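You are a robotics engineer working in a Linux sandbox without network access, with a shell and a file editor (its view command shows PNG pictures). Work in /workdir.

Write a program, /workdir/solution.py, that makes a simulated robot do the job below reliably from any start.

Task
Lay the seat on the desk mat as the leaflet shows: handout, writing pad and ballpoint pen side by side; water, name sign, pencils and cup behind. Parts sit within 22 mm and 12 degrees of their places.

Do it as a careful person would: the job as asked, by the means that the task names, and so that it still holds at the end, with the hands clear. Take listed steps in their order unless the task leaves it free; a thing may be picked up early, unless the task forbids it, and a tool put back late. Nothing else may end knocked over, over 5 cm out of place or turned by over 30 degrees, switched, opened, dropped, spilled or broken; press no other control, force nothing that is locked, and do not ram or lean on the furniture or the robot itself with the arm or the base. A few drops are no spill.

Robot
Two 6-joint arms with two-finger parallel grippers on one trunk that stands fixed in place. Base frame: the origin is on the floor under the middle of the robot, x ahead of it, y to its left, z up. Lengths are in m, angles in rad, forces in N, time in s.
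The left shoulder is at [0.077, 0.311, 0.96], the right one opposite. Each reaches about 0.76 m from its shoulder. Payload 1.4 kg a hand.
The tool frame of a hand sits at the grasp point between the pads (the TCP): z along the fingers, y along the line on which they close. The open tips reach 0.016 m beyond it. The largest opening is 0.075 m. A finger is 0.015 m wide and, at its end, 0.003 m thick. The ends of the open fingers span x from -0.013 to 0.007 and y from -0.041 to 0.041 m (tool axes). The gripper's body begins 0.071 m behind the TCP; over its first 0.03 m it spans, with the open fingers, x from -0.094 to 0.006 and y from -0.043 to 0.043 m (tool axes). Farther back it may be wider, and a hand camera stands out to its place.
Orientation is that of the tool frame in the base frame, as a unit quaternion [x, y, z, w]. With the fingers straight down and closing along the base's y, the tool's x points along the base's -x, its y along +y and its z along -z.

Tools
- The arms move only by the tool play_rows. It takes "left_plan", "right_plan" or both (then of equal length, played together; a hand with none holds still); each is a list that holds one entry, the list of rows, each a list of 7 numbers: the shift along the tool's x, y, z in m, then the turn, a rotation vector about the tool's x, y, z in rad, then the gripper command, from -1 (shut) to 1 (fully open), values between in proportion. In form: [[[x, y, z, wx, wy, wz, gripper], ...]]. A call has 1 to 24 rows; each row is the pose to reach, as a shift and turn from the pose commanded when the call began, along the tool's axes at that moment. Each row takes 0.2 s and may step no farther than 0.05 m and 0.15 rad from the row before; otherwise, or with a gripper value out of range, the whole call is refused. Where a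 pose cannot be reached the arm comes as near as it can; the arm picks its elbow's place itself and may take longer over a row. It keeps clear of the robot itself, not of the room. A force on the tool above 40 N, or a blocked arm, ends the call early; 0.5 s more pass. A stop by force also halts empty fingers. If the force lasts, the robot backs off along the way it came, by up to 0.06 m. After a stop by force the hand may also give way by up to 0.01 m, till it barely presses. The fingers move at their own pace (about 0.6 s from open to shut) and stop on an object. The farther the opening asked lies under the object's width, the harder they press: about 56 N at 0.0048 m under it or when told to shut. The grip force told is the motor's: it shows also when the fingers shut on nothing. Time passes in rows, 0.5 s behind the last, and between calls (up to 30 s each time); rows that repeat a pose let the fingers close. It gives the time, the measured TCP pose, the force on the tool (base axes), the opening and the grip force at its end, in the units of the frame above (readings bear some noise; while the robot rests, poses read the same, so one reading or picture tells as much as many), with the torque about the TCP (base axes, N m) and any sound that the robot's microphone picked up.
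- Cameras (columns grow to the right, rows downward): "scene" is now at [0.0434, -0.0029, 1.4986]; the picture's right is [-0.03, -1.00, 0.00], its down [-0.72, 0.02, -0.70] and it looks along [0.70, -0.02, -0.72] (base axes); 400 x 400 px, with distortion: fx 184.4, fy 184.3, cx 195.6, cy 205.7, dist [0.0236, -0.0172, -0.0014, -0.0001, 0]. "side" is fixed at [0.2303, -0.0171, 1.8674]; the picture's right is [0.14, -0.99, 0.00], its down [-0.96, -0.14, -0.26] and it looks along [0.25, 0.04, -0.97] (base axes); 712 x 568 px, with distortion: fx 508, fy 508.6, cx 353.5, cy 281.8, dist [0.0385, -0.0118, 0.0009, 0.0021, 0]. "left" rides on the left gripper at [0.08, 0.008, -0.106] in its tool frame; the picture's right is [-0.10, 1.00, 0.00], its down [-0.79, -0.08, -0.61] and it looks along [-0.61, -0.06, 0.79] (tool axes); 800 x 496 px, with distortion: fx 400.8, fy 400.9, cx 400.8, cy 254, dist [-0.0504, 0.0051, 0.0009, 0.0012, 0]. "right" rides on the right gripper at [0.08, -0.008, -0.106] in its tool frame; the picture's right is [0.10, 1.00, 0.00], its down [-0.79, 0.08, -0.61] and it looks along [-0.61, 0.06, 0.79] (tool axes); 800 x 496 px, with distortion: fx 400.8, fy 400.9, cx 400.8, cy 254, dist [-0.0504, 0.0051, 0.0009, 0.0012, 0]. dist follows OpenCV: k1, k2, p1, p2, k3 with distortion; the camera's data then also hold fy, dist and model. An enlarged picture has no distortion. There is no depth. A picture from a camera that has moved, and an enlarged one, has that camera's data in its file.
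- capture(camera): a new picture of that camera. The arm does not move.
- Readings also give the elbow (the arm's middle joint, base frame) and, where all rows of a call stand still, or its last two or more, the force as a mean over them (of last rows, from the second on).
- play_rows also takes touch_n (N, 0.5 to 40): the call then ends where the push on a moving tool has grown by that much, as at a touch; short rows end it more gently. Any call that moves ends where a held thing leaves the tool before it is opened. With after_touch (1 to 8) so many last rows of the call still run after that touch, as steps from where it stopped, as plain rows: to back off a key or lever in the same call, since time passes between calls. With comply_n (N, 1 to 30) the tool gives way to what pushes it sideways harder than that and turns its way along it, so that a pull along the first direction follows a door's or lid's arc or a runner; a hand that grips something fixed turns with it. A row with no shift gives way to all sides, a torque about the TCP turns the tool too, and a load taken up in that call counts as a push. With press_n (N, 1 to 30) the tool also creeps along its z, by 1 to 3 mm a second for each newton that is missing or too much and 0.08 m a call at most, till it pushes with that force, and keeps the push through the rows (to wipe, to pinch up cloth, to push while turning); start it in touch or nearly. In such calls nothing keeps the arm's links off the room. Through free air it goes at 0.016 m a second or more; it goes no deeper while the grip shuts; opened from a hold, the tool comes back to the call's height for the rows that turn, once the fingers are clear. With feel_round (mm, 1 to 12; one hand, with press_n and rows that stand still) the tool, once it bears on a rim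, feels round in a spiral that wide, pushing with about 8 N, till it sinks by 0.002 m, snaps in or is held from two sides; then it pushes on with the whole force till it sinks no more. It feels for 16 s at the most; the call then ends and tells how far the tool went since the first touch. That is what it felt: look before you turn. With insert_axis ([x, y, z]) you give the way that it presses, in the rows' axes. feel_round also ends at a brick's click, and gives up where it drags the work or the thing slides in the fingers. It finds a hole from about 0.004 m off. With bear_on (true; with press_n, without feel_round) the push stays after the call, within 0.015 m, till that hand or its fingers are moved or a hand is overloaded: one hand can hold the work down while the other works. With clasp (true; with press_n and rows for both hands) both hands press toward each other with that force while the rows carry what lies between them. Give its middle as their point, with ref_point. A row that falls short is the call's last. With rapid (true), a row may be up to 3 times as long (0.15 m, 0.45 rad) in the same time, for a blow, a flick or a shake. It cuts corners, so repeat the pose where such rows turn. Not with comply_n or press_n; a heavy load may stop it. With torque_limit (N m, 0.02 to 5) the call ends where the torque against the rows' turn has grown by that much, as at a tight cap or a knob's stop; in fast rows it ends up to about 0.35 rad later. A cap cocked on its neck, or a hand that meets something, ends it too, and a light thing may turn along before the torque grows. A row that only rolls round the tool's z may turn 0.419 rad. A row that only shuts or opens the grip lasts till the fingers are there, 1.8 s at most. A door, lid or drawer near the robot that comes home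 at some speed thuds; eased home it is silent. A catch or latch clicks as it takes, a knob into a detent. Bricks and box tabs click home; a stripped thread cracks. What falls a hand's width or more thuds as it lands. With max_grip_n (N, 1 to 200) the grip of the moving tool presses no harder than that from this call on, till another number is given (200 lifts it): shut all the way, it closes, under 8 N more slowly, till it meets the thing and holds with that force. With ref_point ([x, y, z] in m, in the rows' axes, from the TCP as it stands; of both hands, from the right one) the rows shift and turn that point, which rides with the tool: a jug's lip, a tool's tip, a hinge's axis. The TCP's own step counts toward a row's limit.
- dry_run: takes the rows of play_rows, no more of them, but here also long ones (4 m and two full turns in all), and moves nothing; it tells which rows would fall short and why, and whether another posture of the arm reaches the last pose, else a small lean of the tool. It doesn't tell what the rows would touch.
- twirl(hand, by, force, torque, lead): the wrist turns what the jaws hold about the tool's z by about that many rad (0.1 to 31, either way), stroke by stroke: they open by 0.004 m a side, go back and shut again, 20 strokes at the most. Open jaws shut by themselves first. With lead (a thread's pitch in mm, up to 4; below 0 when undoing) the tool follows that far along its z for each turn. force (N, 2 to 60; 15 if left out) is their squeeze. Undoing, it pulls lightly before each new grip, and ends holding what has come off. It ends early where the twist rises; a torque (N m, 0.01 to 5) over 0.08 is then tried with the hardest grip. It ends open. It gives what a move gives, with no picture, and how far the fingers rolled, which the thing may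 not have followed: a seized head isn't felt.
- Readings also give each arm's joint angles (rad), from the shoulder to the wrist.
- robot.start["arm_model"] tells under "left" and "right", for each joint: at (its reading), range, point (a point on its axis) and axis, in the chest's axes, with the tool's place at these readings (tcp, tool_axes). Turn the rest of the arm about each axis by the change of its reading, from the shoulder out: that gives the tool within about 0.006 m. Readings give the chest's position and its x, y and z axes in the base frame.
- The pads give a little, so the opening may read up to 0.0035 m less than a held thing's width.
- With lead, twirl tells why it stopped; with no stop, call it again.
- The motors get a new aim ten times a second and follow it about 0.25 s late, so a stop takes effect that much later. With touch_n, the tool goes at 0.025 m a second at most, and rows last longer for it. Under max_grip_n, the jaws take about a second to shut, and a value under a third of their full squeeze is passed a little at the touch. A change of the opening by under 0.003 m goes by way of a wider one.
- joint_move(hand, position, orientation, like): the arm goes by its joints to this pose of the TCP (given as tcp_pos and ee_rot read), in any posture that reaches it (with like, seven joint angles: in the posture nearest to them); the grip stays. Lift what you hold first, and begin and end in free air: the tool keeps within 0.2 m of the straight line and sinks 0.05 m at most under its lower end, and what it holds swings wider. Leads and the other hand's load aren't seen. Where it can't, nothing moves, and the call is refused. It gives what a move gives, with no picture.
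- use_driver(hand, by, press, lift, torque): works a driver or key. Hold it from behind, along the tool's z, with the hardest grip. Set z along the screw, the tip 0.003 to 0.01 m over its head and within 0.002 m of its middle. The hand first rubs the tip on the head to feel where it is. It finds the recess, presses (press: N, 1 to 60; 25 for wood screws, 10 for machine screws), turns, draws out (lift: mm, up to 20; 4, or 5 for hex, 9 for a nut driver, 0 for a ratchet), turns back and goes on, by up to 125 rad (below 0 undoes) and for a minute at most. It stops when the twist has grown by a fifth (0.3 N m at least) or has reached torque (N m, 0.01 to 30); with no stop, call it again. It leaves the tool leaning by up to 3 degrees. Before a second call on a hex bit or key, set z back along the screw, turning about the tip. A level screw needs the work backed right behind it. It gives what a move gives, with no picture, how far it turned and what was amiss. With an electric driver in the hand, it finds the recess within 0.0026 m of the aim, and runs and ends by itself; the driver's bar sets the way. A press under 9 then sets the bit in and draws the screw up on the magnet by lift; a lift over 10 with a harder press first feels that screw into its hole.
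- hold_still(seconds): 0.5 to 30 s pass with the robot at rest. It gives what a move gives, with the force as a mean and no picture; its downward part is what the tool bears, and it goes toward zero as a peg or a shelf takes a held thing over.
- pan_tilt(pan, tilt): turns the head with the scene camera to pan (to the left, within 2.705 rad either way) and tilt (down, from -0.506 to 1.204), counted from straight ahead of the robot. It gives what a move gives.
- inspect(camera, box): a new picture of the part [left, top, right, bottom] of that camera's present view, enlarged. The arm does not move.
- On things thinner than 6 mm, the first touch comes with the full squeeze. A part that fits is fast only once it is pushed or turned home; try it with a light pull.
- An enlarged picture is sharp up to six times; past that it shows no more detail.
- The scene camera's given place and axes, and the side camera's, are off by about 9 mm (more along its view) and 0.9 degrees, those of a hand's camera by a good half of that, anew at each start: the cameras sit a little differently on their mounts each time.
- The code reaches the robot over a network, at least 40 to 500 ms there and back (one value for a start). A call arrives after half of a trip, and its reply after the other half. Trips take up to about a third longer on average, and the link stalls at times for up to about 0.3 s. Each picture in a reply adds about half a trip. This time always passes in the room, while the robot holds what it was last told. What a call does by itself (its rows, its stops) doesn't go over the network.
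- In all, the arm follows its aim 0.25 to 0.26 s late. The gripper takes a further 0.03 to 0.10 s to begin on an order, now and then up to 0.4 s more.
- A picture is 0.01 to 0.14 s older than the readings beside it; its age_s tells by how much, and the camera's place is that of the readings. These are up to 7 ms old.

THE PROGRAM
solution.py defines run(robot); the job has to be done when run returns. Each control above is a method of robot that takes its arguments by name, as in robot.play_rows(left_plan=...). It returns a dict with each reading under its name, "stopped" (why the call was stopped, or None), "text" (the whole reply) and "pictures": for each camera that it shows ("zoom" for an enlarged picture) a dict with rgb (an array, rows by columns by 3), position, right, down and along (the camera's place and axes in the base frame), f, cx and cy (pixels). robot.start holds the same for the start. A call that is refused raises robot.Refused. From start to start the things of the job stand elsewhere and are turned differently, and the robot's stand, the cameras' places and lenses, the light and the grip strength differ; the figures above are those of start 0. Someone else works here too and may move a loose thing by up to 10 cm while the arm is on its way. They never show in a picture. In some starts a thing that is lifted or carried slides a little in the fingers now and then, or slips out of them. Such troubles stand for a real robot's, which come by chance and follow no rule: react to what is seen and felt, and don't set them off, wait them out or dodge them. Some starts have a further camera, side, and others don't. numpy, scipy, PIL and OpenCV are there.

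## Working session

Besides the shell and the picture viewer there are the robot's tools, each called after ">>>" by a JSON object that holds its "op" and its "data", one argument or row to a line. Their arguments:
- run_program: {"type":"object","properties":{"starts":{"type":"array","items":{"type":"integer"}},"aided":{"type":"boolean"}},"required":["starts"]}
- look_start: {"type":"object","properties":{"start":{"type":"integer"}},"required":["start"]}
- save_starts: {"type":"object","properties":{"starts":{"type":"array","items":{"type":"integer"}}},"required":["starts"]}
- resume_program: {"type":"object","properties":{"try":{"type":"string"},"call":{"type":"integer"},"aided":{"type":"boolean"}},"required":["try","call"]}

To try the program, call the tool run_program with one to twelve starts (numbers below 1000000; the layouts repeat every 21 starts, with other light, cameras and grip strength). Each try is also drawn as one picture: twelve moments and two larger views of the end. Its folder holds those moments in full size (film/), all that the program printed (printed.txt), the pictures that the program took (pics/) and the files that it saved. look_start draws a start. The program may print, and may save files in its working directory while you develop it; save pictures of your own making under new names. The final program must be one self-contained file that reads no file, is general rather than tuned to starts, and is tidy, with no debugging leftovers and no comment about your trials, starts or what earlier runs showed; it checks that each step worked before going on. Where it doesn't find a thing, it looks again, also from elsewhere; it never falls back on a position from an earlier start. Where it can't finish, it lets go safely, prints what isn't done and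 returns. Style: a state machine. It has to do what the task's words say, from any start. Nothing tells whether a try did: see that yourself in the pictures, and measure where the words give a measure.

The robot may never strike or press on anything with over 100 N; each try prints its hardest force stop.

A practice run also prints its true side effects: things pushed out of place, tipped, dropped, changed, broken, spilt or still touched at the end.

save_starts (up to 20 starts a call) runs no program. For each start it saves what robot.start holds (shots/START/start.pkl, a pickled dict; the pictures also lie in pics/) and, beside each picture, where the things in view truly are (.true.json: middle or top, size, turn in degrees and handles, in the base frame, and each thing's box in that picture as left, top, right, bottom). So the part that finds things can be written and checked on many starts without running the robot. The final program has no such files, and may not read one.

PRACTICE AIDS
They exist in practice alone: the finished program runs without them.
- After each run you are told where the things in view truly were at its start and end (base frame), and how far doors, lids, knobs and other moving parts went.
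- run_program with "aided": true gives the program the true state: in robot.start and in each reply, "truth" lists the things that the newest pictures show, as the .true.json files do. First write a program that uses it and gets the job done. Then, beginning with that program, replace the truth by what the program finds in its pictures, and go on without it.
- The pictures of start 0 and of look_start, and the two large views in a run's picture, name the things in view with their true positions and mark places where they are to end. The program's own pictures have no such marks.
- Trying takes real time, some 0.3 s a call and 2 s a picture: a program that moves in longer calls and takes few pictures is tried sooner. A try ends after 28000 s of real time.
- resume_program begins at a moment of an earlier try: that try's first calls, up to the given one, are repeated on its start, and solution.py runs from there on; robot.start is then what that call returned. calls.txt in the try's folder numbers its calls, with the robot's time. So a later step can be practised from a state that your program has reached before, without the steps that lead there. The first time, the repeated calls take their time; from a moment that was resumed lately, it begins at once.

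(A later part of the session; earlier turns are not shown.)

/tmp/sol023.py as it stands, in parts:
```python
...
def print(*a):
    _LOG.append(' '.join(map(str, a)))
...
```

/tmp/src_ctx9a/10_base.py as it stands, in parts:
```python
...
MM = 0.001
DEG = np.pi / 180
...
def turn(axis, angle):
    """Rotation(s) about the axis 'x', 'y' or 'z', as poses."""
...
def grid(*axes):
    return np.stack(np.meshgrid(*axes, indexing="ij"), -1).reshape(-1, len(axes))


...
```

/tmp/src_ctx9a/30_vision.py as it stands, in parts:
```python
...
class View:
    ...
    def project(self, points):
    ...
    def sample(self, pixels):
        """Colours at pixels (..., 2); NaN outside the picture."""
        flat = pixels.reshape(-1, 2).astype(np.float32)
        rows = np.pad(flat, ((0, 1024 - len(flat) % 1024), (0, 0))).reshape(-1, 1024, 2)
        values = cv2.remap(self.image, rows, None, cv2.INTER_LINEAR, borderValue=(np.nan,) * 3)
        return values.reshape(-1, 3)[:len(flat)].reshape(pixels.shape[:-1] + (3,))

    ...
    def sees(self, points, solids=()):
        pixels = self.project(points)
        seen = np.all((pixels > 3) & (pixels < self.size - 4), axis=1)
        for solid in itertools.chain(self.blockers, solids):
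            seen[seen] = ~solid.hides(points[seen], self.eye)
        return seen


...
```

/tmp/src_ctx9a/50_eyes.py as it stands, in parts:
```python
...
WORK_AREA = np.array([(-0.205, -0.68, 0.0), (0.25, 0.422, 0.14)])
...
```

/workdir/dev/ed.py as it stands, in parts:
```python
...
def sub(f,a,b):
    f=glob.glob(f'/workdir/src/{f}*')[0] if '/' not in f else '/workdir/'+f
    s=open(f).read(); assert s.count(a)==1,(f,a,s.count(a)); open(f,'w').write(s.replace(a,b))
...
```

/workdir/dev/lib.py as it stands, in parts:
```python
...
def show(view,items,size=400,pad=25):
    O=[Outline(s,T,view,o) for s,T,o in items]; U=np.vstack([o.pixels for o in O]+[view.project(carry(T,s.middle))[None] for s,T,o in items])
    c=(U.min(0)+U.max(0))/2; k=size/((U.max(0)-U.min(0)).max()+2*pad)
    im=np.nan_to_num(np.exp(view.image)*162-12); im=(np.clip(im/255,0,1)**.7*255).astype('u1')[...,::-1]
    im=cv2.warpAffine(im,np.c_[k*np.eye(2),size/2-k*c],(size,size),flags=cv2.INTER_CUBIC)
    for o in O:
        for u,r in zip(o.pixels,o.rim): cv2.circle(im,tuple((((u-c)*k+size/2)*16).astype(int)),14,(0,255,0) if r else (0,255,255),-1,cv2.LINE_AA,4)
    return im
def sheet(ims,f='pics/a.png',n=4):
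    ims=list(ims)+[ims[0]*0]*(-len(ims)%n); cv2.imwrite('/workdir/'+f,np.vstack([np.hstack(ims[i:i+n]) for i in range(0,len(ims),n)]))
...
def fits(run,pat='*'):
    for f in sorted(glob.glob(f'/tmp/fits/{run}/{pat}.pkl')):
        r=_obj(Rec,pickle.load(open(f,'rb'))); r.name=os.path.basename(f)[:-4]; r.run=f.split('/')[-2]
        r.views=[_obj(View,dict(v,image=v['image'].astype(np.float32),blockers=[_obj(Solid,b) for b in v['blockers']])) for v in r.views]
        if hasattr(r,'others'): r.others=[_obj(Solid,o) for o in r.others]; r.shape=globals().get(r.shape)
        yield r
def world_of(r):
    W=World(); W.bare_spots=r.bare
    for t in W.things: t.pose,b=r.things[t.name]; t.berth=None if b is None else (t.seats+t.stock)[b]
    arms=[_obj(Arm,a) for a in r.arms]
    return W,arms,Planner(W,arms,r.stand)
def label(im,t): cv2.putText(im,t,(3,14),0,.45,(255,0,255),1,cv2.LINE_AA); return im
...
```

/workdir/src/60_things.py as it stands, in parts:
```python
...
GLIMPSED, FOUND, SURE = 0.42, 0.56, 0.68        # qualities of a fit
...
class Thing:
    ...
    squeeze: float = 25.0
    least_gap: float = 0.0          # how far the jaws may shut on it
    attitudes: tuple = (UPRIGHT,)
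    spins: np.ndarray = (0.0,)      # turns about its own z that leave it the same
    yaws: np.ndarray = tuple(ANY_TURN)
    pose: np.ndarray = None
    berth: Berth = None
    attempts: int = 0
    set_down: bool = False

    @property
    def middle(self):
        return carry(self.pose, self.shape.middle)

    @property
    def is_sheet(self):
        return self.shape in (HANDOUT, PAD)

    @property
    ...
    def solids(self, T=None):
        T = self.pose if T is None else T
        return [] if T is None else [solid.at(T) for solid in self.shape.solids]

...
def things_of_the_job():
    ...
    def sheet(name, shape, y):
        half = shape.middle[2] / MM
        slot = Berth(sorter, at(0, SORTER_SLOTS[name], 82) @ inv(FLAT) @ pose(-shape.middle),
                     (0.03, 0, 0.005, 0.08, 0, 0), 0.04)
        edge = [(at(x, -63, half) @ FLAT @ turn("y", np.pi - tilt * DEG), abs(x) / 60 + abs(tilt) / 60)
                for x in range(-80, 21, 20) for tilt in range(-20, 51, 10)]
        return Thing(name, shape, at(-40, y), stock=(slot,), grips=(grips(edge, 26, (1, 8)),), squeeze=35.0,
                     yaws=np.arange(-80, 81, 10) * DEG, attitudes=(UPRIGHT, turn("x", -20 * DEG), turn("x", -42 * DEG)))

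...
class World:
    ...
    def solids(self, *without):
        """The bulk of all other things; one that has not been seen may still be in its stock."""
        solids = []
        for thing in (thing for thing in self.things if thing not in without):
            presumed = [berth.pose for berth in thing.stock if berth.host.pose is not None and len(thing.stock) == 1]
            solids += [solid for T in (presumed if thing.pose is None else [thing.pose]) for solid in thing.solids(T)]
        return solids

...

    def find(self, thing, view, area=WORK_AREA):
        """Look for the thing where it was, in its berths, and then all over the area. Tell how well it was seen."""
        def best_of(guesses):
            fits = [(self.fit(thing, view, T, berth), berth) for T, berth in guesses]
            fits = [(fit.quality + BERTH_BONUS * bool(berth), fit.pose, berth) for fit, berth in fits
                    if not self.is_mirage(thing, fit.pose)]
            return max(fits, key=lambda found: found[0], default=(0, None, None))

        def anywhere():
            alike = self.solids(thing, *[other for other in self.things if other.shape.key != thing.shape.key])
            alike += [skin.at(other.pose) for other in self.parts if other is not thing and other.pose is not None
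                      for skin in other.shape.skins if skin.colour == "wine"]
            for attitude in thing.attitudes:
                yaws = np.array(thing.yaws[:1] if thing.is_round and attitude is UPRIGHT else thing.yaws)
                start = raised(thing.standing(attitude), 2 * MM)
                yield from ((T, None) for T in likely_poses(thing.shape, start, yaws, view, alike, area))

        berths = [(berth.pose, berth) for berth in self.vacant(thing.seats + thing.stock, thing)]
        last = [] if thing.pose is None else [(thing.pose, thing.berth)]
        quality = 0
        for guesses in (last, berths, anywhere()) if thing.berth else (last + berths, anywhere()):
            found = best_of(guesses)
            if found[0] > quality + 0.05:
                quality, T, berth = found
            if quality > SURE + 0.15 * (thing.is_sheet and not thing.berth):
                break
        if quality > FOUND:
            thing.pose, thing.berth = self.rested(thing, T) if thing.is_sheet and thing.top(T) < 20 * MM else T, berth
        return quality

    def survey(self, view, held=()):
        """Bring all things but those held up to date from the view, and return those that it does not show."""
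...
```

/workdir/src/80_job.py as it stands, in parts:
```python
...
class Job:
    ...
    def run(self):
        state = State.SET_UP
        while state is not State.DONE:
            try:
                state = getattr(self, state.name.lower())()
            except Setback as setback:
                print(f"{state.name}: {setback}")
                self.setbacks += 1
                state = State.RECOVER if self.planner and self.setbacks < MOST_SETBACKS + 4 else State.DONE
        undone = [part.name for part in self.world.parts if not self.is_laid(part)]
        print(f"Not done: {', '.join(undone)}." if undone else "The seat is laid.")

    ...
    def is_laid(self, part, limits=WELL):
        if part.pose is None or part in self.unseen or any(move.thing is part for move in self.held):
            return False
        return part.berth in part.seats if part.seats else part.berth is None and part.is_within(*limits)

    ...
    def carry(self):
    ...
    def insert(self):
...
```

```bash
cd /workdir && cat src/50_eyes.py && sed -n 1,140p src/30_vision.py && cat dev/v5.py dev/ed.py dev/build.sh
```

```text
# ---------------------------------------------------------------- the cameras

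WORK_AREA = np.array([(-0.205, -0.68, 0.0), (0.25, 0.422, 0.14)])
TILE = 66


def fingertip_shape():
    shape = Shape(fingers(WIDEST, *FINGER_SECTIONS[:2]), spacing=0.8 * MM, creases=False)
    outer = shape.edge[:, 2] > (FINGER_SECTIONS[1][0] + 0.5) * MM
    for name in ("edge", "tangent", "face_a", "face_b", "sharp", "edge_colour"):
        setattr(shape, name, getattr(shape, name)[outer])
    return shape


def whitener(information, shift, angle):
    """The matrix that turns a fit's pose error into standard deviations, which are at least those given."""
    spread = np.linalg.inv(information + np.eye(6)) + np.diag(np.repeat([shift, angle], 3) ** 2)
    return np.linalg.cholesky(np.linalg.inv(spread)).T


class Eyes:
    """Takes pictures and gives them as views of the world."""

    def __init__(self, robot, arms):
        self.robot, self.arms = robot, arms
        self.stand = self.overview = self.table_colour = None
        self.calibrations = {}

    def capture(self, camera):
        return self.robot.capture(camera=camera)["pictures"][camera]

    def enlarge(self, camera, corner, size):
        frame = [int(value) for value in (*corner, *(corner + size))]
        return self.robot.inspect(camera=camera, box=frame)["pictures"]["zoom"]

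    def find_mat(self, pan, tilt):
        """Turn the head, and fix the world frame and the scene camera on the mat."""
        self.robot.pan_tilt(pan=pan, tilt=tilt)
        self.robot.hold_still(seconds=0.5)
        picture = self.capture("scene")
        view = View(picture, stated_camera(picture))
        mat = pose((0.5, 0, 0.75))
        for step, counts in ((0.02, (10, 15, 2, 2)), (0.005, (5, 5, 4, 3))):
            shifts = grid(*[np.arange(-count, count + 1) for count in counts]) * step * [1, 1, 2, 5]
            mat = likeliest_mat(view, mat @ pose(shifts[:, :3]) @ turn("z", shifts[:, 3]), 0.8 * step)
        camera = inv(mat) @ view.camera
        self.table_colour = table_colour(picture, camera)
        self.overview = View(picture, camera, self.table_colour)
        close = self.scene_view(mat_border(30 * MM))
        locate_camera(close, [], 3 * DEG)
        fit = locate_camera(close, [], 0)
        self.overview.camera = close.camera
        mat = view.camera @ inv(close.camera)
        self.stand = inv(pose(mat[:3, 3]) @ turn("z", yaw_of(mat)))
        for arm in self.arms:
            arm.foot = self.stand @ arm.foot_on_robot
            self.calibrations[arm] = Calibration(arm)
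        return fit.edges > 0.6 and fit.seen > 0.7

    def scene_view(self, points=None):
        """An enlarged view from the head that holds the points, or the whole work area."""
        if points is None:
            points = grid(*[np.linspace(low, high, count) for low, high, count in zip(*WORK_AREA, (9, 20, 2))])
        pixels = np.clip(self.overview.project(points), 0, self.overview.size - 1)
        low, high = pixels.min(0), pixels.max(0)
        origin = (low + high - ((high - low) // TILE + 1) * TILE) / 2
        corners = np.clip(origin + np.unique((pixels - origin) // TILE, axis=0) * TILE, 0, self.overview.size - TILE - 2)
        picture = stitch([self.enlarge("scene", corner, TILE + 2) for corner in corners])
        return View(picture, self.overview.camera, self.table_colour, [s for arm in self.arms for s in arm.solids()])

    def hand_view(self, arm, about=None):
        """The view of a hand's camera, enlarged twice about a point if one is given."""
        arm.rest()
        blockers = arm.solids()[:6] + [s for other in self.arms if other is not arm for s in other.solids()]
        if about is None:
            picture = self.capture(arm.name)
        else:
            lens = View(self.robot.start["pictures"][arm.name], arm.tool @ arm.mount)
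            picture = self.enlarge(arm.name, np.clip(lens.project(about) - lens.size / 4, 0, lens.size / 2), lens.size / 2)
        return View(picture, arm.tool @ arm.mount, arm.table_colour, blockers)


class Calibration:
    """How an arm and its camera truly stand, from pictures of its fingertips and of the mat."""

    SPREAD = np.repeat([0.015, 0.006, 0.035, 0.035, 0.02, 0.02, 0.01, 0.01], 3)

    def __init__(self, arm):
        self.arm, self.foot, self.mount = arm, arm.foot, arm.mount
        self.mount_weight, self.sightings, self.knows_fingertips = np.eye(6) / 0.006, [], False

    def sight_fingertips(self, picture):
        """Fix the camera on the hand from a picture of the open fingers, and tell whether that is done."""
        if not self.knows_fingertips:
            view = View(picture, self.mount, self.arm.table_colour)
            fit = fit_shape(fingertip_shape(), np.eye(4), [view], [], view.camera, [0.018] * 3 + [0] * 3, [0.006] * 6)
            if fit.edges > 0.8:
                self.mount, self.knows_fingertips = inv(fit.pose) @ view.camera, True
                self.mount_weight = whitener(fit.information + np.eye(6) / 0.008 ** 2, 1e-4, 1e-4)
                self.update()
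        return self.knows_fingertips

    def sight_mat(self, picture, others):
        arm, known = self.arm, len(self.sightings)
        view = View(picture, arm.tool @ arm.mount, arm.table_colour, arm.solids()[:6])
        locate_camera(view, others, (9 if known < 3 else 4) * DEG)
        fit = locate_camera(view, others, 0)
        if fit.edges > 0.85 and fit.seen > 0.3:
            arm.table_colour = (known * arm.table_colour + table_colour(picture, view.camera)) / (known + 1)
            self.sightings.append((arm.q, view.camera, whitener(fit.information, 0.5 * MM, 0.001)))
            self.update()

    def misses(self, scaled):
        arm = self.arm
        foot, arm.offset, arm.sag, mount = (scaled * self.SPREAD).reshape(4, 6)
        arm.foot, arm.mount = self.foot @ from_twist(foot), self.mount @ from_twist(mount)
        return np.array([self.mount_weight @ mount] + [weight @ to_twist(inv(camera) @ arm.tool_at(q) @ arm.mount)
                                                       for q, camera, weight in self.sightings])

    def update(self):
        """Fit the arm's model to the sightings, and tell how many of them agree with it."""
        scaled = np.zeros(len(self.SPREAD))
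        for loss in ("soft_l1", "cauchy"):
            scaled = least_squares(lambda x: np.r_[x, self.misses(x).ravel()], scaled, loss=loss, f_scale=2.5,
                                   max_nfev=12).x
        return np.sum(norm(self.misses(scaled)[1:]) < 7)

    def is_sound(self):
        return self.knows_fingertips and self.update() >= 6
# ---------------------------------------------------------------- fitting shapes to pictures

TABLE_GREY = 150.0
BLACK_LEVEL = 12.0


def colour_match(pixels, colours):
    """How well (0 to 1) pixels of a View lie within the ranges of these colour numbers."""
    red, green, blue = np.moveaxis(pixels, -1, 0)
    ranges = COLOUR_RANGES[colours]
    miss = 0
    for k, (value, soft) in enumerate((((red + green + blue) / 3, 0.25), (red - green, 0.06), (blue - green, 0.06))):
        miss = np.maximum(miss, np.maximum(ranges[..., k, 0] - value, value - ranges[..., k, 1]) / soft)
    return np.nan_to_num(np.clip(1 - miss, 0, 1))


class View:
    """A picture with its camera's pose in the world; pixels are logarithms of the colour over the table's."""

    def __init__(self, picture, camera, table_colour=TABLE_GREY, blockers=()):
        balanced = picture["rgb"] * np.float32(TABLE_GREY / table_colour)
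        self.image = np.log((balanced + BLACK_LEVEL) / (TABLE_GREY + BLACK_LEVEL)).astype(np.float32)
        self.camera, self.blockers = camera, list(blockers)
        self.focal = np.array([picture["f"], picture.get("fy", picture["f"])])
        self.centre = np.array([picture["cx"], picture["cy"]]) - 0.5
        self.dist = np.array(picture.get("dist", np.zeros(5)), float)
        self.size = np.array(self.image.shape[1::-1])

    @property
    def eye(self):
        return self.camera[:3, 3]

    def project(self, points):
        local = (points - self.eye) @ self.camera[:3, :3]
        depth = np.maximum(local[..., 2], 1e-3)
        x, y = local[..., 0] / depth, local[..., 1] / depth
        if self.dist.any():
            k1, k2, p1, p2, k3 = self.dist
            x, y = np.clip(x, -4, 4), np.clip(y, -4, 4)
            r = np.minimum(x * x + y * y, 2.5)
            scale = 1 + r * (k1 + r * (k2 + r * k3))
            x, y = (x * scale + 2 * p1 * x * y + p2 * (r + 2 * x * x),
                    y * scale + 2 * p2 * x * y + p1 * (r + 2 * y * y))
        return np.stack([x, y], -1) * self.focal + self.centre

    def sample(self, pixels):
        """Colours at pixels (..., 2); NaN outside the picture."""
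        flat = pixels.reshape(-1, 2).astype(np.float32)
        rows = np.pad(flat, ((0, 1024 - len(flat) % 1024), (0, 0))).reshape(-1, 1024, 2)
        values = cv2.remap(self.image, rows, None, cv2.INTER_LINEAR, borderValue=(np.nan,) * 3)
        return values.reshape(-1, 3)[:len(flat)].reshape(pixels.shape[:-1] + (3,))

    def without(self, solids):
        """The view with these solids painted out."""
        covered = np.zeros(self.image.shape[:2], np.uint8)
        for solid in solids:
            corners = np.clip(self.project(solid.corners), -5000, 5000).astype(np.int32)
            cv2.fillConvexPoly(covered, cv2.convexHull(corners), 1)
        view = copy.copy(self)
        view.image = np.where(covered[..., None], np.float32(np.nan), self.image)
        return view

    def sees(self, points, solids=()):
        pixels = self.project(points)
        seen = np.all((pixels > 3) & (pixels < self.size - 4), axis=1)
        for solid in itertools.chain(self.blockers, solids):
            seen[seen] = ~solid.hides(points[seen], self.eye)
        return seen


class Outline:
    """The edge points of a shape that a view shows, and the picture's edges across them."""

    def __init__(self, shape, T, view, others):
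        to_eye = carry(inv(T), view.eye) - shape.edge
        front_a, front_b = (np.sum(to_eye * face, 1) > 0 for face in (shape.face_a, shape.face_b))
        chosen = np.flatnonzero((front_a != front_b) | (front_a & shape.sharp))
        for skin in shape.skins:
            chosen = chosen[~skin.hides(shape.edge[chosen], carry(inv(T), view.eye))]
        self.possible = len(chosen)
        chosen = chosen[view.sees(carry(T, shape.edge[chosen]), others)]
        self.view, self.local, self.contrast = view, shape.edge[chosen], shape.contrast
        self.rim = (front_a != front_b)[chosen]
        self.colour = np.where(self.rim, shape.edge_colour[chosen], 0)
        self.points = carry(T, self.local)
        self.pixels = view.project(self.points)
        self.scale = view.focal[0] / np.maximum((self.points - view.eye) @ view.camera[:3, 2], 0.02)
        self.along = unit(view.project(carry(T, self.local + 1e-4 * shape.tangent[chosen])) - self.pixels)
        outward = view.project(carry(T, self.local + 1e-4 * (shape.face_a + shape.face_b)[chosen])) - self.pixels
        normal = self.along[:, ::-1] * [1, -1]
        self.normal = normal * np.where(np.sum(normal * outward, 1) < 0, -1, 1)[:, None]

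    def strength(self, reach):
        """Edge strength at the offsets -reach..reach (pixels), less where the colour inside is wrong."""
        steps = np.arange(-reach - 3, reach + 4)
        lines = self.pixels[:, None] + self.normal[:, None] * steps[:, None]
        profile = sum(self.view.sample(lines + side * self.along[:, None]) for side in (-1.5, 0, 1.5)) / 3
        change = np.nan_to_num(norm(profile[:, 4:-2] - profile[:, 2:-4]))
        match = colour_match(profile, self.colour[:, None])
        inside = np.maximum(match[:, :-6], match[:, 1:-5])
        lasting = np.nan_to_num(norm(profile[:, 6:] - profile[:, :-6]))
        return np.minimum(change, 0.2 * change + lasting), 0.3 + inside * (0.7 - 0.3 * match[:, 6:])

    def spill(self):
        return colour_match(self.view.sample(self.pixels + 3 * self.normal), self.colour)[self.colour > 0]

    def slopes(self, frame):
        """Pixels that each point moves across its edge for a twist of the shape in this frame."""
        moved = carry(frame @ from_twist(1e-5 * np.eye(6)) @ inv(frame), self.points)
        return np.sum((self.view.project(moved) - self.pixels) * self.normal, -1).T / 1e-5

    def nearest_edges(self, width):
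        """Offset (pixels) and contrast of the likeliest edge near each point."""
        width = np.maximum(width * self.scale, 1.5)
        reach = int(min(2 * width.max(), 30)) + 1
        change, fitting = self.strength(reach)
        before, peak, after = change[:, :-2], change[:, 1:-1], change[:, 2:]
        steps = np.arange(1 - reach, reach)
        merit = ((peak >= before) & (peak > after)) * peak / (peak + 2 * self.contrast) * fitting[:, 1:-1]
        best = np.argmax(merit * np.exp(-0.5 * (steps / width[:, None]) ** 2), 1)
        at = np.arange(len(best)), best
        fine = 0.5 * (before[at] - after[at]) / np.minimum(before[at] - 2 * peak[at] + after[at], -1e-6)
        return steps[best] + np.clip(fine, -0.5, 0.5), np.where(merit[at] > 0, peak[at] * fitting[:, 1:-1][at], 0)


@dataclass
class Fit:
    pose: np.ndarray
    edges: float = 0.0      # share of the visible outline that lies on an edge of the picture
    colour: float = 0.0     # share of the visible surface that has the right colour
    seen: float = 0.0       # share of the edges that nothing hides
    spill: float = 0.0      # share of the visible outline beyond which the thing's colour goes on
    information: np.ndarray = None

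    @property
    def quality(self):
        return self.edges * np.sqrt(self.colour) * min(1.0, self.seen / 0.25)

    @property
    def merit(self):
from lib import *
for run,pat in [a.split('/') for a in sys.argv[1:]]:
  o=''
  for r in fits('*'+run,pat+'*survey'):
    W,arms,P=world_of(r); v=r.views[0]
    for h in W.parts[:2]:
      if h.pose is not None and not h.berth and h.pose[2,2]>.99:
        pts=carry(h.pose,grid(np.linspace(.02,.097,30),np.linspace(-.05,.05,30),[.005])); pts=pts[v.sees(pts,W.solids(h))]
        c=v.sample(v.project(pts))
        o+='%s%.2f '%(h.name[0],np.ptp(np.nanpercentile(c[:,0]-c[:,2],[5,95]))+0*1) +'/%.2f '%np.ptp(np.nanpercentile(c[:,1],[5,95])) if len(pts) else ''
  print(run,o)
import glob
def sub(f,a,b):
    f=glob.glob(f'/workdir/src/{f}*')[0] if '/' not in f else '/workdir/'+f
    s=open(f).read(); assert s.count(a)==1,(f,a,s.count(a)); open(f,'w').write(s.replace(a,b))
def cut(f,a,b,new):
    """replace from the start of a up to (not including) b"""
    f=glob.glob(f'/workdir/src/{f}*')[0] if '/' not in f else '/workdir/'+f
    s=open(f).read(); assert s.count(a)==1,(f,a,s.count(a)); i=s.index(a); j=s.index(b,i+1) if b else len(s); open(f,'w').write(s[:i]+new+s[j:])
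#!/bin/sh
# usage: dev/build.sh [final]
cd /workdir
python - "$@" <<'P'
import glob,sys
parts=[open(f).read().strip('\n') for f in sorted(glob.glob('src/*.py'))]
if 'final' not in sys.argv: parts+=[open(f).read() for f in ['dev/debug.py']+sys.argv[1:]]
open('solution.py','w').write('\n\n\n'.join(parts)+'\n'); compile(open('solution.py').read(),'solution.py','exec')
P
```

```bash
cd /workdir && cat src/40_arm.py && sed -n 1,40p src/10_base.py
```

```text
# ---------------------------------------------------------------- the arms

class Setback(Exception):
    """A step did not work; the job goes on with a fresh look."""


SHOULDER, UPPER_ARM, FOREARM, WRIST, HAND, ELBOW_BEND = 0.02, 0.264, 0.2522, 0.0739, (0.044, 0, 0.1664), 0.2401
FULL_STRETCH = 0.9965 * (UPPER_ARM + FOREARM)
JOINT_LOW = np.array([-2.0, -1.2, ELBOW_BEND + 0.27, -1.536, 0.035, -2.059])
JOINT_HIGH = np.array([1.7, 2.059, 2.85, 1.536, 3.107, 2.059])
JOINT_LEVERS = np.array([0.5, 0.45, 0.4, 0.3, 0.3, 0.3])
REST = np.array([-1.25, -0.1, 1.75, 1.2, np.pi / 2, 0])
WORK_POSTURE = np.array([0, 0.7, 1.4, 0.5, np.pi / 2, 0])
WIDEST = 75 * MM
BEARING = 3.5 * MM      # a lag that only contact explains
PINCHING = 0.5          # a grip force that free jaws do not read
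ROW_SHIFT, ROW_TURN, ROWS_PER_CALL = 0.045, 0.135, 24


def link_poses(side, q):
    """Shoulder, elbow, wrist and tool in the frame of the arm's foot."""
    q = np.moveaxis(q, -1, 0)
    shoulder = turn("z", -side * q[0]) @ pose((SHOULDER, 0, 0)) @ turn("y", q[1])
    elbow = shoulder @ pose(UPPER_ARM * UP) @ turn("y", q[2] - ELBOW_BEND)
    wrist = elbow @ pose(FOREARM * UP) @ turn("y", q[3] + ELBOW_BEND)
    tool = wrist @ pose(WRIST * UP) @ turn("x", side * (np.pi / 2 - q[4])) @ turn("z", -side * q[5]) @ pose(HAND)
    return shoulder, elbow, wrist, tool


def joint_angles(side, tool):
    """The inverse of link_poses, elbow up. A pose out of reach is fallen short of, level, with the elbow below its range."""
    centre = carry(tool, -np.array(HAND))
    heading = np.arctan2(centre[..., 1], centre[..., 0])
    R = turn("z", -heading) @ tool
    pitch = np.arctan2(R[..., 0, 2], R[..., 2, 2]) % (2 * np.pi)
    out = norm(centre[..., :2]) - SHOULDER - WRIST * np.sin(pitch)
    up = centre[..., 2] - WRIST * np.cos(pitch)
    out = np.minimum(out, np.sqrt(np.maximum(FULL_STRETCH ** 2 - up ** 2, 0)))
    elbow = np.arccos(np.clip((out ** 2 + up ** 2 - UPPER_ARM ** 2 - FOREARM ** 2) / (2 * UPPER_ARM * FOREARM), -1, 1))
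    lean = np.arctan2(out, up) - np.arctan2(FOREARM * np.sin(elbow), UPPER_ARM + FOREARM * np.cos(elbow))
    return np.stack([-side * heading, lean, elbow + ELBOW_BEND, pitch - lean - elbow - ELBOW_BEND,
                     np.pi / 2 + side * np.arcsin(np.clip(R[..., 1, 2], -1, 1)),
                     -side * np.arctan2(R[..., 1, 0], R[..., 1, 1])], -1)


def weight_levers(side, q):
    """How far the hand sinks for each joint's turn, which is what makes that joint sag."""
    height = carry(link_poses(side, q[..., None, :] + 1e-4 * np.eye(7, 6))[3], (-0.044, 0, -0.1))[..., 2]
    return (height[..., 6:] - height[..., :6]) / 1e-4


def joint_room(q):
    return np.minimum(q - JOINT_LOW, JOINT_HIGH - q).min(-1)


def fingers(gap, *sections):
    """Both fingers between sections (z, x of the slanted edge, thickness at the straight edge)."""
    corners = np.array([corner for z, x, thick in sections
                        for corner in ((6.5, 0, z), (6.5, thick, z), (x, 0, z), (x, 2.7, z))]) * MM
    return [Solid((corners + [0, gap / 2, 0]) * [1, side, 1], "black") for side in (-1, 1)]


FINGER_SECTIONS = [(16, -4.8, 2.7), (-8, -24.4, 7), (-38, -65, 22), (-54, -94, 24)]
FINGERTIPS = np.array([(6.5, 0, 16), (-4.8, 0, 16)]) * MM
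HAND_BODY = [box((-94, 6), (-43, 43), (-75, -54)), box((-74, -14), (-30, 30), (-195, -75)),
             box((-14, 70), (-12, 12), (-114, -98)), box((65, 95), (-20, 20), (-122, -92))]
FINGER_BALLS = np.array([(4.5, 1.4, 14, 2.3), (-3, 1.4, 14, 2.3), (3, 2, 6, 3.5), (-9, 2, 6, 3.5), (2, 3, -5, 5),
                         (-17, 2, -5, 5), (0, 5, -18, 8), (-31, 3, -19, 7), (-3, 9, -33, 12), (-25, 6, -33, 10),
                         (-50, 4, -35, 9), (-5, 11, -48, 14), (-35, 8, -48, 12), (-78, 0, -49, 10)]) * MM
PALM_BALLS = np.array([(x, y, -66, 15) for x in (-82, -57, -31, -6) for y in (-31, 0, 31)]
                      + [(-44, 0, z, 33) for z in (-100, -133, -166)]
                      + [(x, 0, -106, 12) for x in (5, 30, 55)] + [(80, y, -107, 19) for y in (-8, 8)]) * MM
WRIST_BALLS = np.array([(0, -18, 0, 42), (0, 18, 0, 42), (-15, 0, 40, 42), (-52, 0, 74, 36), (10, 0, 74, 36)]) * MM
LINK_BALLS = np.array([(0, 0, z, 48) for z in (60, 125, 190, 255)]) * MM


def hand_balls(gap):
    """Rows of x, y, z and radius that fill the hand, in the tool frame."""
    return np.vstack([(FINGER_BALLS + [0, gap / 2, 0, 0]) * [1, side, 1, 1] for side in (-1, 1)] + [PALM_BALLS])


def hand_solids(gap):
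    return [solid for k in range(3) for solid in fingers(gap, *FINGER_SECTIONS[k:k + 2])] + HAND_BODY


class Arm:
    """One arm. Joint angles are those it reads (q) or was last sent to (aim); poses are true ones in the world."""

    def __init__(self, robot, name):
        self.robot, self.name = robot, name
        self.side = 1 if name == "left" else -1
        self.foot_on_robot = self.foot = pose((0.06, 0.3 * self.side, 0.96))
        self.offset, self.sag = np.zeros(6), np.zeros(6)
        self.opening = WIDEST
        self.read(robot.start)
        self.aim = self.q
        self.mount = inv(self.tool) @ stated_camera(robot.start["pictures"][name])
        self.table_colour = TABLE_GREY

    def read(self, reply):
        self.q = np.delete(reply[f"{self.name}_joint angles"], 2)
        self.gap = reply[f"{self.name}_finger_gap"]
        self.squeeze = reply[f"{self.name}_grasp_force"]

    def misreading(self, q):
        return self.offset + self.sag * weight_levers(self.side, q)

    def tool_at(self, q):
        return self.foot @ link_poses(self.side, q + self.misreading(q))[3]

    @property
    def tool(self):
        return self.tool_at(self.q)

    @property
    def lag(self):
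        """How far the tool stays above its aim. The arm is soft, so this tells when it bears on something."""
        return self.tool[2, 3] - self.tool_at(self.aim)[2, 3]

    @property
    def is_holding(self):
        return self.gap > 0.9 * MM and self.squeeze > PINCHING

    def solve_roughly(self, tools):
        return joint_angles(self.side, inv(self.foot) @ tools) - self.misreading(WORK_POSTURE)

    def solve(self, tools):
        return joint_angles(self.side, inv(self.foot) @ tools) - self.misreading(self.solve_roughly(tools))

    def balls(self, q, in_hand):
        """Centres and radii of balls that fill the arm at these joint angles, with those given in the tool frame."""
        groups = (LINK_BALLS[1:], LINK_BALLS[:-1], WRIST_BALLS, in_hand)
        frames = link_poses(self.side, q + self.misreading(WORK_POSTURE))
        centres = [carry(self.foot @ frame, group[:, :3]) for frame, group in zip(frames, groups)]
        return np.concatenate(centres, -2), np.concatenate([group[:, 3] for group in groups])

    def solids(self):
        """The hand, then the wrist and the two links, as they stand."""
        shoulder, elbow, wrist, tool = (self.foot @ T for T in link_poses(self.side, self.q + self.misreading(self.q)))
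        link = box((-40, 40), (-40, 40), (-35, 290))
        return ([solid.at(tool, MM) for solid in hand_solids(self.gap)]
                + [box((-80, 35), (-45, 45), (-35, 105)).at(wrist), link.at(elbow), link.at(shoulder)])

    def call(self, control, **arguments):
        try:
            reply = getattr(self.robot, control)(**arguments)
        except self.robot.Refused as refusal:
            raise Setback(f"a move of the {self.name} arm was refused: {refusal}") from refusal
        self.read(reply)
        if reply["stopped"]:
            self.aim = self.q
            raise Setback(f"the {self.name} arm was stopped: {reply['stopped']}")

    def rest(self):
        self.call("hold_still", seconds=0.5)

    def anchor(self):
        """Give the robot the aim outright, since rows only tell it how the aim changes."""
        tool = self.foot_on_robot @ link_poses(self.side, self.aim)[3]
        self.call("joint_move", hand=self.name, position=tool[:3, 3].tolist(), like=np.insert(self.aim, 2, 0).tolist(),
                  orientation=Rotation.from_matrix(tool[:3, :3]).as_quat().tolist())

    def settle(self):
        """Anchor the arm if its tool, in free air and with no heavy load, has drifted from the aim."""
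        shift, angle = apart(self.tool, self.tool_at(self.aim))
        if shift > 2.5 * MM or angle > 1.5 * DEG:
            with suppress(Setback):
                self.anchor()

    def play(self, path, openings=None, **options):
        """Run through joint angles, one row each."""
        tools = link_poses(self.side, np.vstack([self.aim, path]))[3]
        jaws = np.clip(2 * (self.opening if openings is None else openings) / WIDEST - 1, -1, 1)
        rows = np.insert(to_twist(inv(tools[0]) @ tools[1:]), 6, jaws, axis=1)
        self.call("play_rows", **{f"{self.name}_plan": [rows.tolist()]}, **options)
        self.aim = path[-1]

    def follow(self, waypoints, pace=1.0):
        """Move through joint angles at this share of the top speed, easing in and out of each call."""
        corners = np.vstack([self.aim, waypoints])
        fine = np.vstack([np.linspace(a, b, 40, endpoint=False) for a, b in zip(corners, corners[1:])] + [corners[-1]])
        tools = link_poses(self.side, fine)[3]
        shift, angle = apart(tools[:-1], tools[1:])
        rows = np.max([shift / ROW_SHIFT, angle / ROW_TURN, np.abs(np.diff(fine, axis=0)).max(1) / 0.2], 0) / pace
        calls = int(rows.sum() / (ROWS_PER_CALL - 2)) + 1
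        count = int(rows.sum() / calls) + 3
        speed = np.tile(np.minimum(1, np.minimum(np.arange(count) + 1, count - np.arange(count)) / 3), calls)
        marks = np.cumsum(speed) / speed.sum() * rows.sum()
        for path in np.split(np.stack([np.interp(marks, np.r_[0, np.cumsum(rows)], joint) for joint in fine.T], 1), calls):
            self.play(path)

    def move(self, *tools, pace=0.4, slack=12 * MM):
        """Move the tool in straight lines through the poses, which it may fall short of by the slack."""
        corners = [self.tool_at(self.aim), *tools]
        way = np.vstack([between(a, b, np.arange(1, 7) / 6) for a, b in zip(corners, corners[1:])])
        path = np.clip(self.solve(way), JOINT_LOW - [0, 0, 0.11, 0, 0, 0], JOINT_HIGH)
        if np.abs(np.diff(np.vstack([self.aim, path]), axis=0)).max() > 0.7 or apart(self.tool_at(path), way)[0].max() > slack:
            raise Setback(f"the {self.name} arm cannot go straight there")
        self.follow(path, pace)

    def reaches(self, *tools):
        """Move gently through the poses, and tell whether the tool got to the last without meeting anything."""
        self.move(*tools, pace=0.17)
        return apart(self.tool, self.tool_at(self.aim))[0] < 1.7 * BEARING

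    def feel_floor(self, tool):
        """Let the tool down till it bears on something, and return how high over this pose that is."""
        for height in np.arange(5, -11, -3) * MM:
            self.move(raised(tool, height), pace=0.15)
            if self.lag > BEARING:
                break
        return height + self.lag

    def open(self, opening, rows=3):
        """Open slowly, but for the last step: the jaws do not follow a small one."""
        self.opening = min(opening, WIDEST)
        self.play([self.aim] * rows, np.append(np.linspace(self.gap, self.opening - 6.5 * MM, rows)[1:], self.opening))

    def shut(self, force, opening=0.0):
        self.opening = opening
        for _ in range(6):
            before = self.gap
            with suppress(Setback):     # a soft thing that yields may be told as one that leaves the fingers
                self.play([self.aim] * 2, max_grip_n=force)
            if abs(self.gap - before) < MM and self.squeeze > PINCHING:
                break
"""Lay a conference seat on the desk mat, in the order of the leaflet.

The world frame is the mat's: origin on the table under its middle, x away from
the robot, y to the left, z up. Lengths are in metres unless they are scaled by MM.
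"""
import copy
import itertools
from contextlib import contextmanager, suppress
from dataclasses import dataclass, replace
from enum import Enum, auto

import cv2
import numpy as np
from scipy.ndimage import maximum_filter1d, uniform_filter1d
from scipy.optimize import least_squares
from scipy.sparse.csgraph import dijkstra
from scipy.spatial import ConvexHull
from scipy.spatial.transform import Rotation

MM = 0.001
DEG = np.pi / 180
UP = np.array([0.0, 0.0, 1.0])


# ---------------------------------------------------------------- rigid geometry

def pose(position=(0, 0, 0), rotation=np.eye(3)):
    position, rotation = np.asarray(position, float), np.asarray(rotation, float)
    T = np.zeros(np.broadcast_shapes(position.shape[:-1], rotation.shape[:-2]) + (4, 4))
    T[..., :3, :3], T[..., :3, 3], T[..., 3, 3] = rotation, position, 1
    return T


def turn(axis, angle):
    """Rotation(s) about the axis 'x', 'y' or 'z', as poses."""
    k = "xyz".index(axis)
    i, j = (k + 1) % 3, (k + 2) % 3
    T = np.zeros(np.shape(angle) + (4, 4))
    T[..., k, k] = T[..., 3, 3] = 1
    T[..., i, i] = T[..., j, j] = np.cos(angle)
```

```bash
cd /workdir && python - <<'P'
import sys; sys.path.insert(0,'dev')
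from ed import *
sub('60',', turn("x", -42 * DEG)))','))')
sub('60','''    set_down: bool = False
''','''    set_down: bool = False
    face_down: bool = False
''')
sub('60','''    def find(self, thing, view, area=WORK_AREA):''','''    def is_blank(self, sheet, view):
        """Whether the head of a sheet shows no print, as when it lies face down."""
        head = carry(sheet.pose, grid(np.linspace(0.02, 0.097, 30), np.linspace(-0.05, 0.05, 30), [5 * MM]))
        green = view.sample(view.project(head))[view.sees(head, self.solids(sheet)), 1]
        return len(green) > 0.8 * len(head) and np.ptp(np.nanpercentile(green, [5, 95])) < 0.4

    def find(self, thing, view, area=WORK_AREA):''')
sub('60','''else T, berth
        return quality
''','''else T, berth
            thing.face_down = thing.is_sheet and not berth and self.is_blank(thing, view)
        return quality
''')
sub('80','if not self.is_laid(part)]\n        print','if part.face_down or not self.is_laid(part)]\n        print')
P
sh dev/build.sh && sed -n 1,60p dev/lib.py && ls /tmp/fits
```

```text
import os; os.environ["OMP_NUM_THREADS"]=os.environ["OPENBLAS_NUM_THREADS"]="1"
import glob,json,pickle,sys,time,os
for _f in sorted(glob.glob('/workdir/src/*.py')): exec(compile(open(_f).read(),_f,'exec'))
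np.set_printoptions(suppress=True,linewidth=200,precision=2)
def load(f):
    p=json.load(open(f[:-4]+'.json')); p={k:np.array(v) if isinstance(v,list) else v for k,v in p.items()}; p['rgb']=cv2.imread(f)[...,::-1].copy(); return p
def show(view,items,size=400,pad=25):
    O=[Outline(s,T,view,o) for s,T,o in items]; U=np.vstack([o.pixels for o in O]+[view.project(carry(T,s.middle))[None] for s,T,o in items])
    c=(U.min(0)+U.max(0))/2; k=size/((U.max(0)-U.min(0)).max()+2*pad)
    im=np.nan_to_num(np.exp(view.image)*162-12); im=(np.clip(im/255,0,1)**.7*255).astype('u1')[...,::-1]
    im=cv2.warpAffine(im,np.c_[k*np.eye(2),size/2-k*c],(size,size),flags=cv2.INTER_CUBIC)
    for o in O:
        for u,r in zip(o.pixels,o.rim): cv2.circle(im,tuple((((u-c)*k+size/2)*16).astype(int)),14,(0,255,0) if r else (0,255,255),-1,cv2.LINE_AA,4)
    return im
def sheet(ims,f='pics/a.png',n=4):
    ims=list(ims)+[ims[0]*0]*(-len(ims)%n); cv2.imwrite('/workdir/'+f,np.vstack([np.hstack(ims[i:i+n]) for i in range(0,len(ims),n)]))
def truth(s):
    T={}
    for t in json.load(open(f'/workdir/shots/{s%21}/pics/000_scene.true.json'))['things']:
        n=t['name'].split()[-1]; n={'booklet':'handout','handout':'paper'}.get(n,n); T[n+'2' if n in T else n]=t
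    b=T['sorter']['centre']; m=np.array([round((b[0]+.052)/.05)*.05+.005,round((b[1]+.315)/.05)*.05+.025,.75])
    return T,m
def _obj(c,d): o=c.__new__(c); o.__dict__.update(d); return o
class Rec: pass
def fits(run,pat='*'):
    for f in sorted(glob.glob(f'/tmp/fits/{run}/{pat}.pkl')):
        r=_obj(Rec,pickle.load(open(f,'rb'))); r.name=os.path.basename(f)[:-4]; r.run=f.split('/')[-2]
        r.views=[_obj(View,dict(v,image=v['image'].astype(np.float32),blockers=[_obj(Solid,b) for b in v['blockers']])) for v in r.views]
        if hasattr(r,'others'): r.others=[_obj(Solid,o) for o in r.others]; r.shape=globals().get(r.shape)
        yield r
def world_of(r):
    W=World(); W.bare_spots=r.bare
    for t in W.things: t.pose,b=r.things[t.name]; t.berth=None if b is None else (t.seats+t.stock)[b]
    arms=[_obj(Arm,a) for a in r.arms]
    return W,arms,Planner(W,arms,r.stand)
def label(im,t): cv2.putText(im,t,(3,14),0,.45,(255,0,255),1,cv2.LINE_AA); return im
def whole(view,w=800):
    im=np.nan_to_num(np.exp(view.image)*162-12); im=(np.clip(im/255,0,1)**.7*255).astype('u1')[...,::-1]; return cv2.resize(im,(w,w*im.shape[0]//im.shape[1]))
008_start15
008_start4
012_start10
012_start9
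015_start63
015_start64
015_start65
015_start66
015_start68
015_start69
015_start71
015_start73
016_start100
016_start102
016_start96
016_start98
017_start105
017_start106
017_start108
017_start110
017_start113
017_start114
017_start115
017_start120
018_start124
018_start132
019_start141
020_start150
021_start157
021_start158
021_start159
021_start160
021_start161
021_start162
021_start163
021_start164
025_start210
025_start211
025_start212
025_start213
025_start218
025_start225
026_start183
```

```bash
cd /workdir && cat > dev/v6.py <<'P'
from lib import *
for run in sys.argv[1:]:
  o=''
  for r in fits('*'+run,'*survey'):
    try: W,arms,P=world_of(r)
    except Exception as e: continue
    v=r.views[0]
    for h in W.parts[:2]:
      if h.pose is not None and not h.berth:
        o+=h.name[0].upper() if W.is_blank(h,v) else '.'
  print(run,o)
P
python dev/v6.py 183 210 211 212 213 218 225 157 158 159 160 161 162 163 164 150 141
```

```text
183 .H....HH.HPH.H.H.H.H.H.H.H...H.H.
210 .HHHHH
211 HH..
212 .........
213 ....P
218 .....
225 H..........
157 ..........................................
158 H................................................................
159 H.............................................
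160 ......................................................
161 H.HH.H..PH.H.H.H.H.H.H.H.H.H.H.H.H.H.H.H.H.H.H.H.H.H.H.H.H.H.
162 H.........................P.P..........................
163 H....................................
164 .H...............................
150 ...............................
141 .......................
```

```bash
cd /workdir && cat > dev/v6.py <<'P'
from lib import *
for run in sys.argv[1:]:
  o=''
  for r in fits('*'+run,'*survey'):
    try: W,arms,P=world_of(r)
    except Exception as e: continue
    v=r.views[0]
    for h in W.parts[:2]:
      if h.pose is not None and not h.berth:
        q=W.find(h,v)
        o+='?' if q<=FOUND else h.name[0].upper() if h.face_down else '.'
  print(run,o,flush=True)
P
(timeout 550 python dev/v6.py 183 210 211 213 > /tmp/o1 &  timeout 550 python dev/v6.py 161 162 > /tmp/o2; wait); cat /tmp/o1 /tmp/o2
```

```text
183 HHHHHHHH.H.H.H.H.H.H.H.H.H...H.H.
210 HHHHHH
211 ....
213 ...H.
161 H.HH?H?..H.H.H.H.H.H.H.H.H.H.H.H.H.H.H.H.H.H.......H.H.H...H.
162 ..........................P.P.....................?....
```

```bash
cd /workdir && cat > dev/v7.py <<'P'
from lib import *
ims=[]
for run,want in (('213',True),('162',True),('183',False),('161',False)):
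  n=0
  for r in fits('*'+run,'*survey'):
    try: W,arms,P=world_of(r)
    except Exception as e: continue
    v=r.views[0]
    for h in W.parts[:2 if want else 1]:
      if h.pose is not None and not h.berth and n<2:
        if run=='162' and not W.is_blank(h,v): continue
        q=W.find(h,v)
        if q>FOUND and h.face_down==want:
            head = carry(h.pose, grid(np.linspace(0.02, 0.097, 30), np.linspace(-0.05, 0.05, 30), [5 * MM]))
            g=v.sample(v.project(head))[v.sees(head, W.solids(h)), 1]
            ims.append(label(show(v,[(h.shape,h.pose,[])],300),f'{run} {r.name[:4]} {len(g)} {np.ptp(np.nanpercentile(g,[5,95])):.2f}')); n+=1
sheet(ims)
P
timeout 550 python dev/v7.py
```

```text
(no output)
```

View /workdir/pics/a.png

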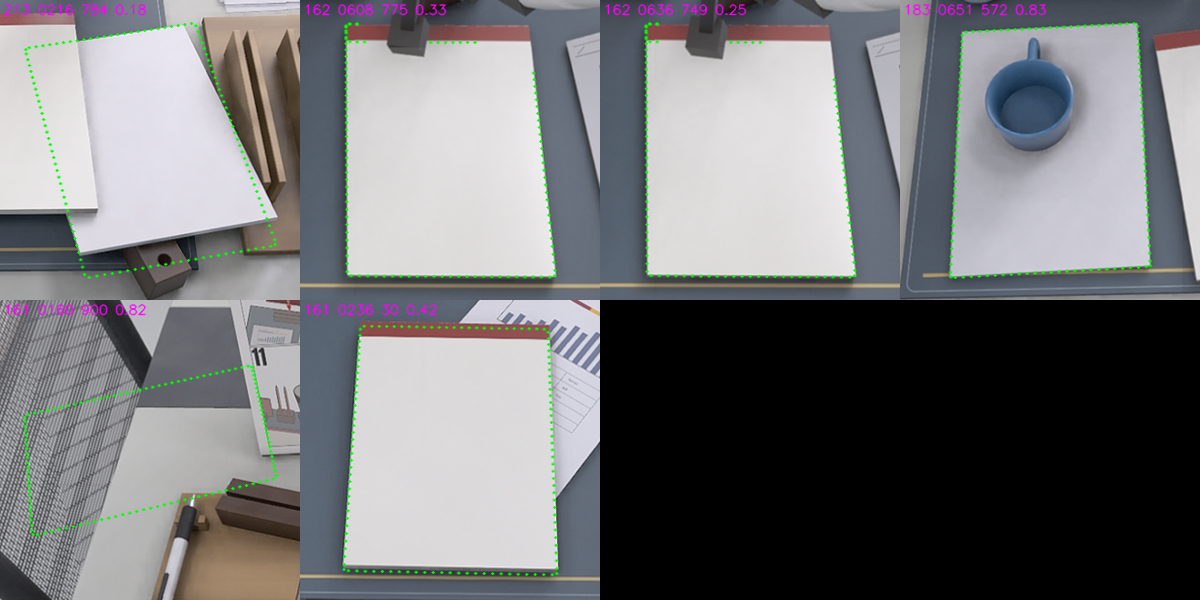

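```bash
cd /workdir && python - <<'P'
import sys; sys.path.insert(0,'dev')
from ed import *
sub('60','np.linspace(0.02, 0.097, 30)','np.linspace(0.02, 0.1, 30)')
sub('60','[5, 95])) < 0.4','[3, 97])) < 0.4')
P
sh dev/build.sh
```

```text
(no output)
```

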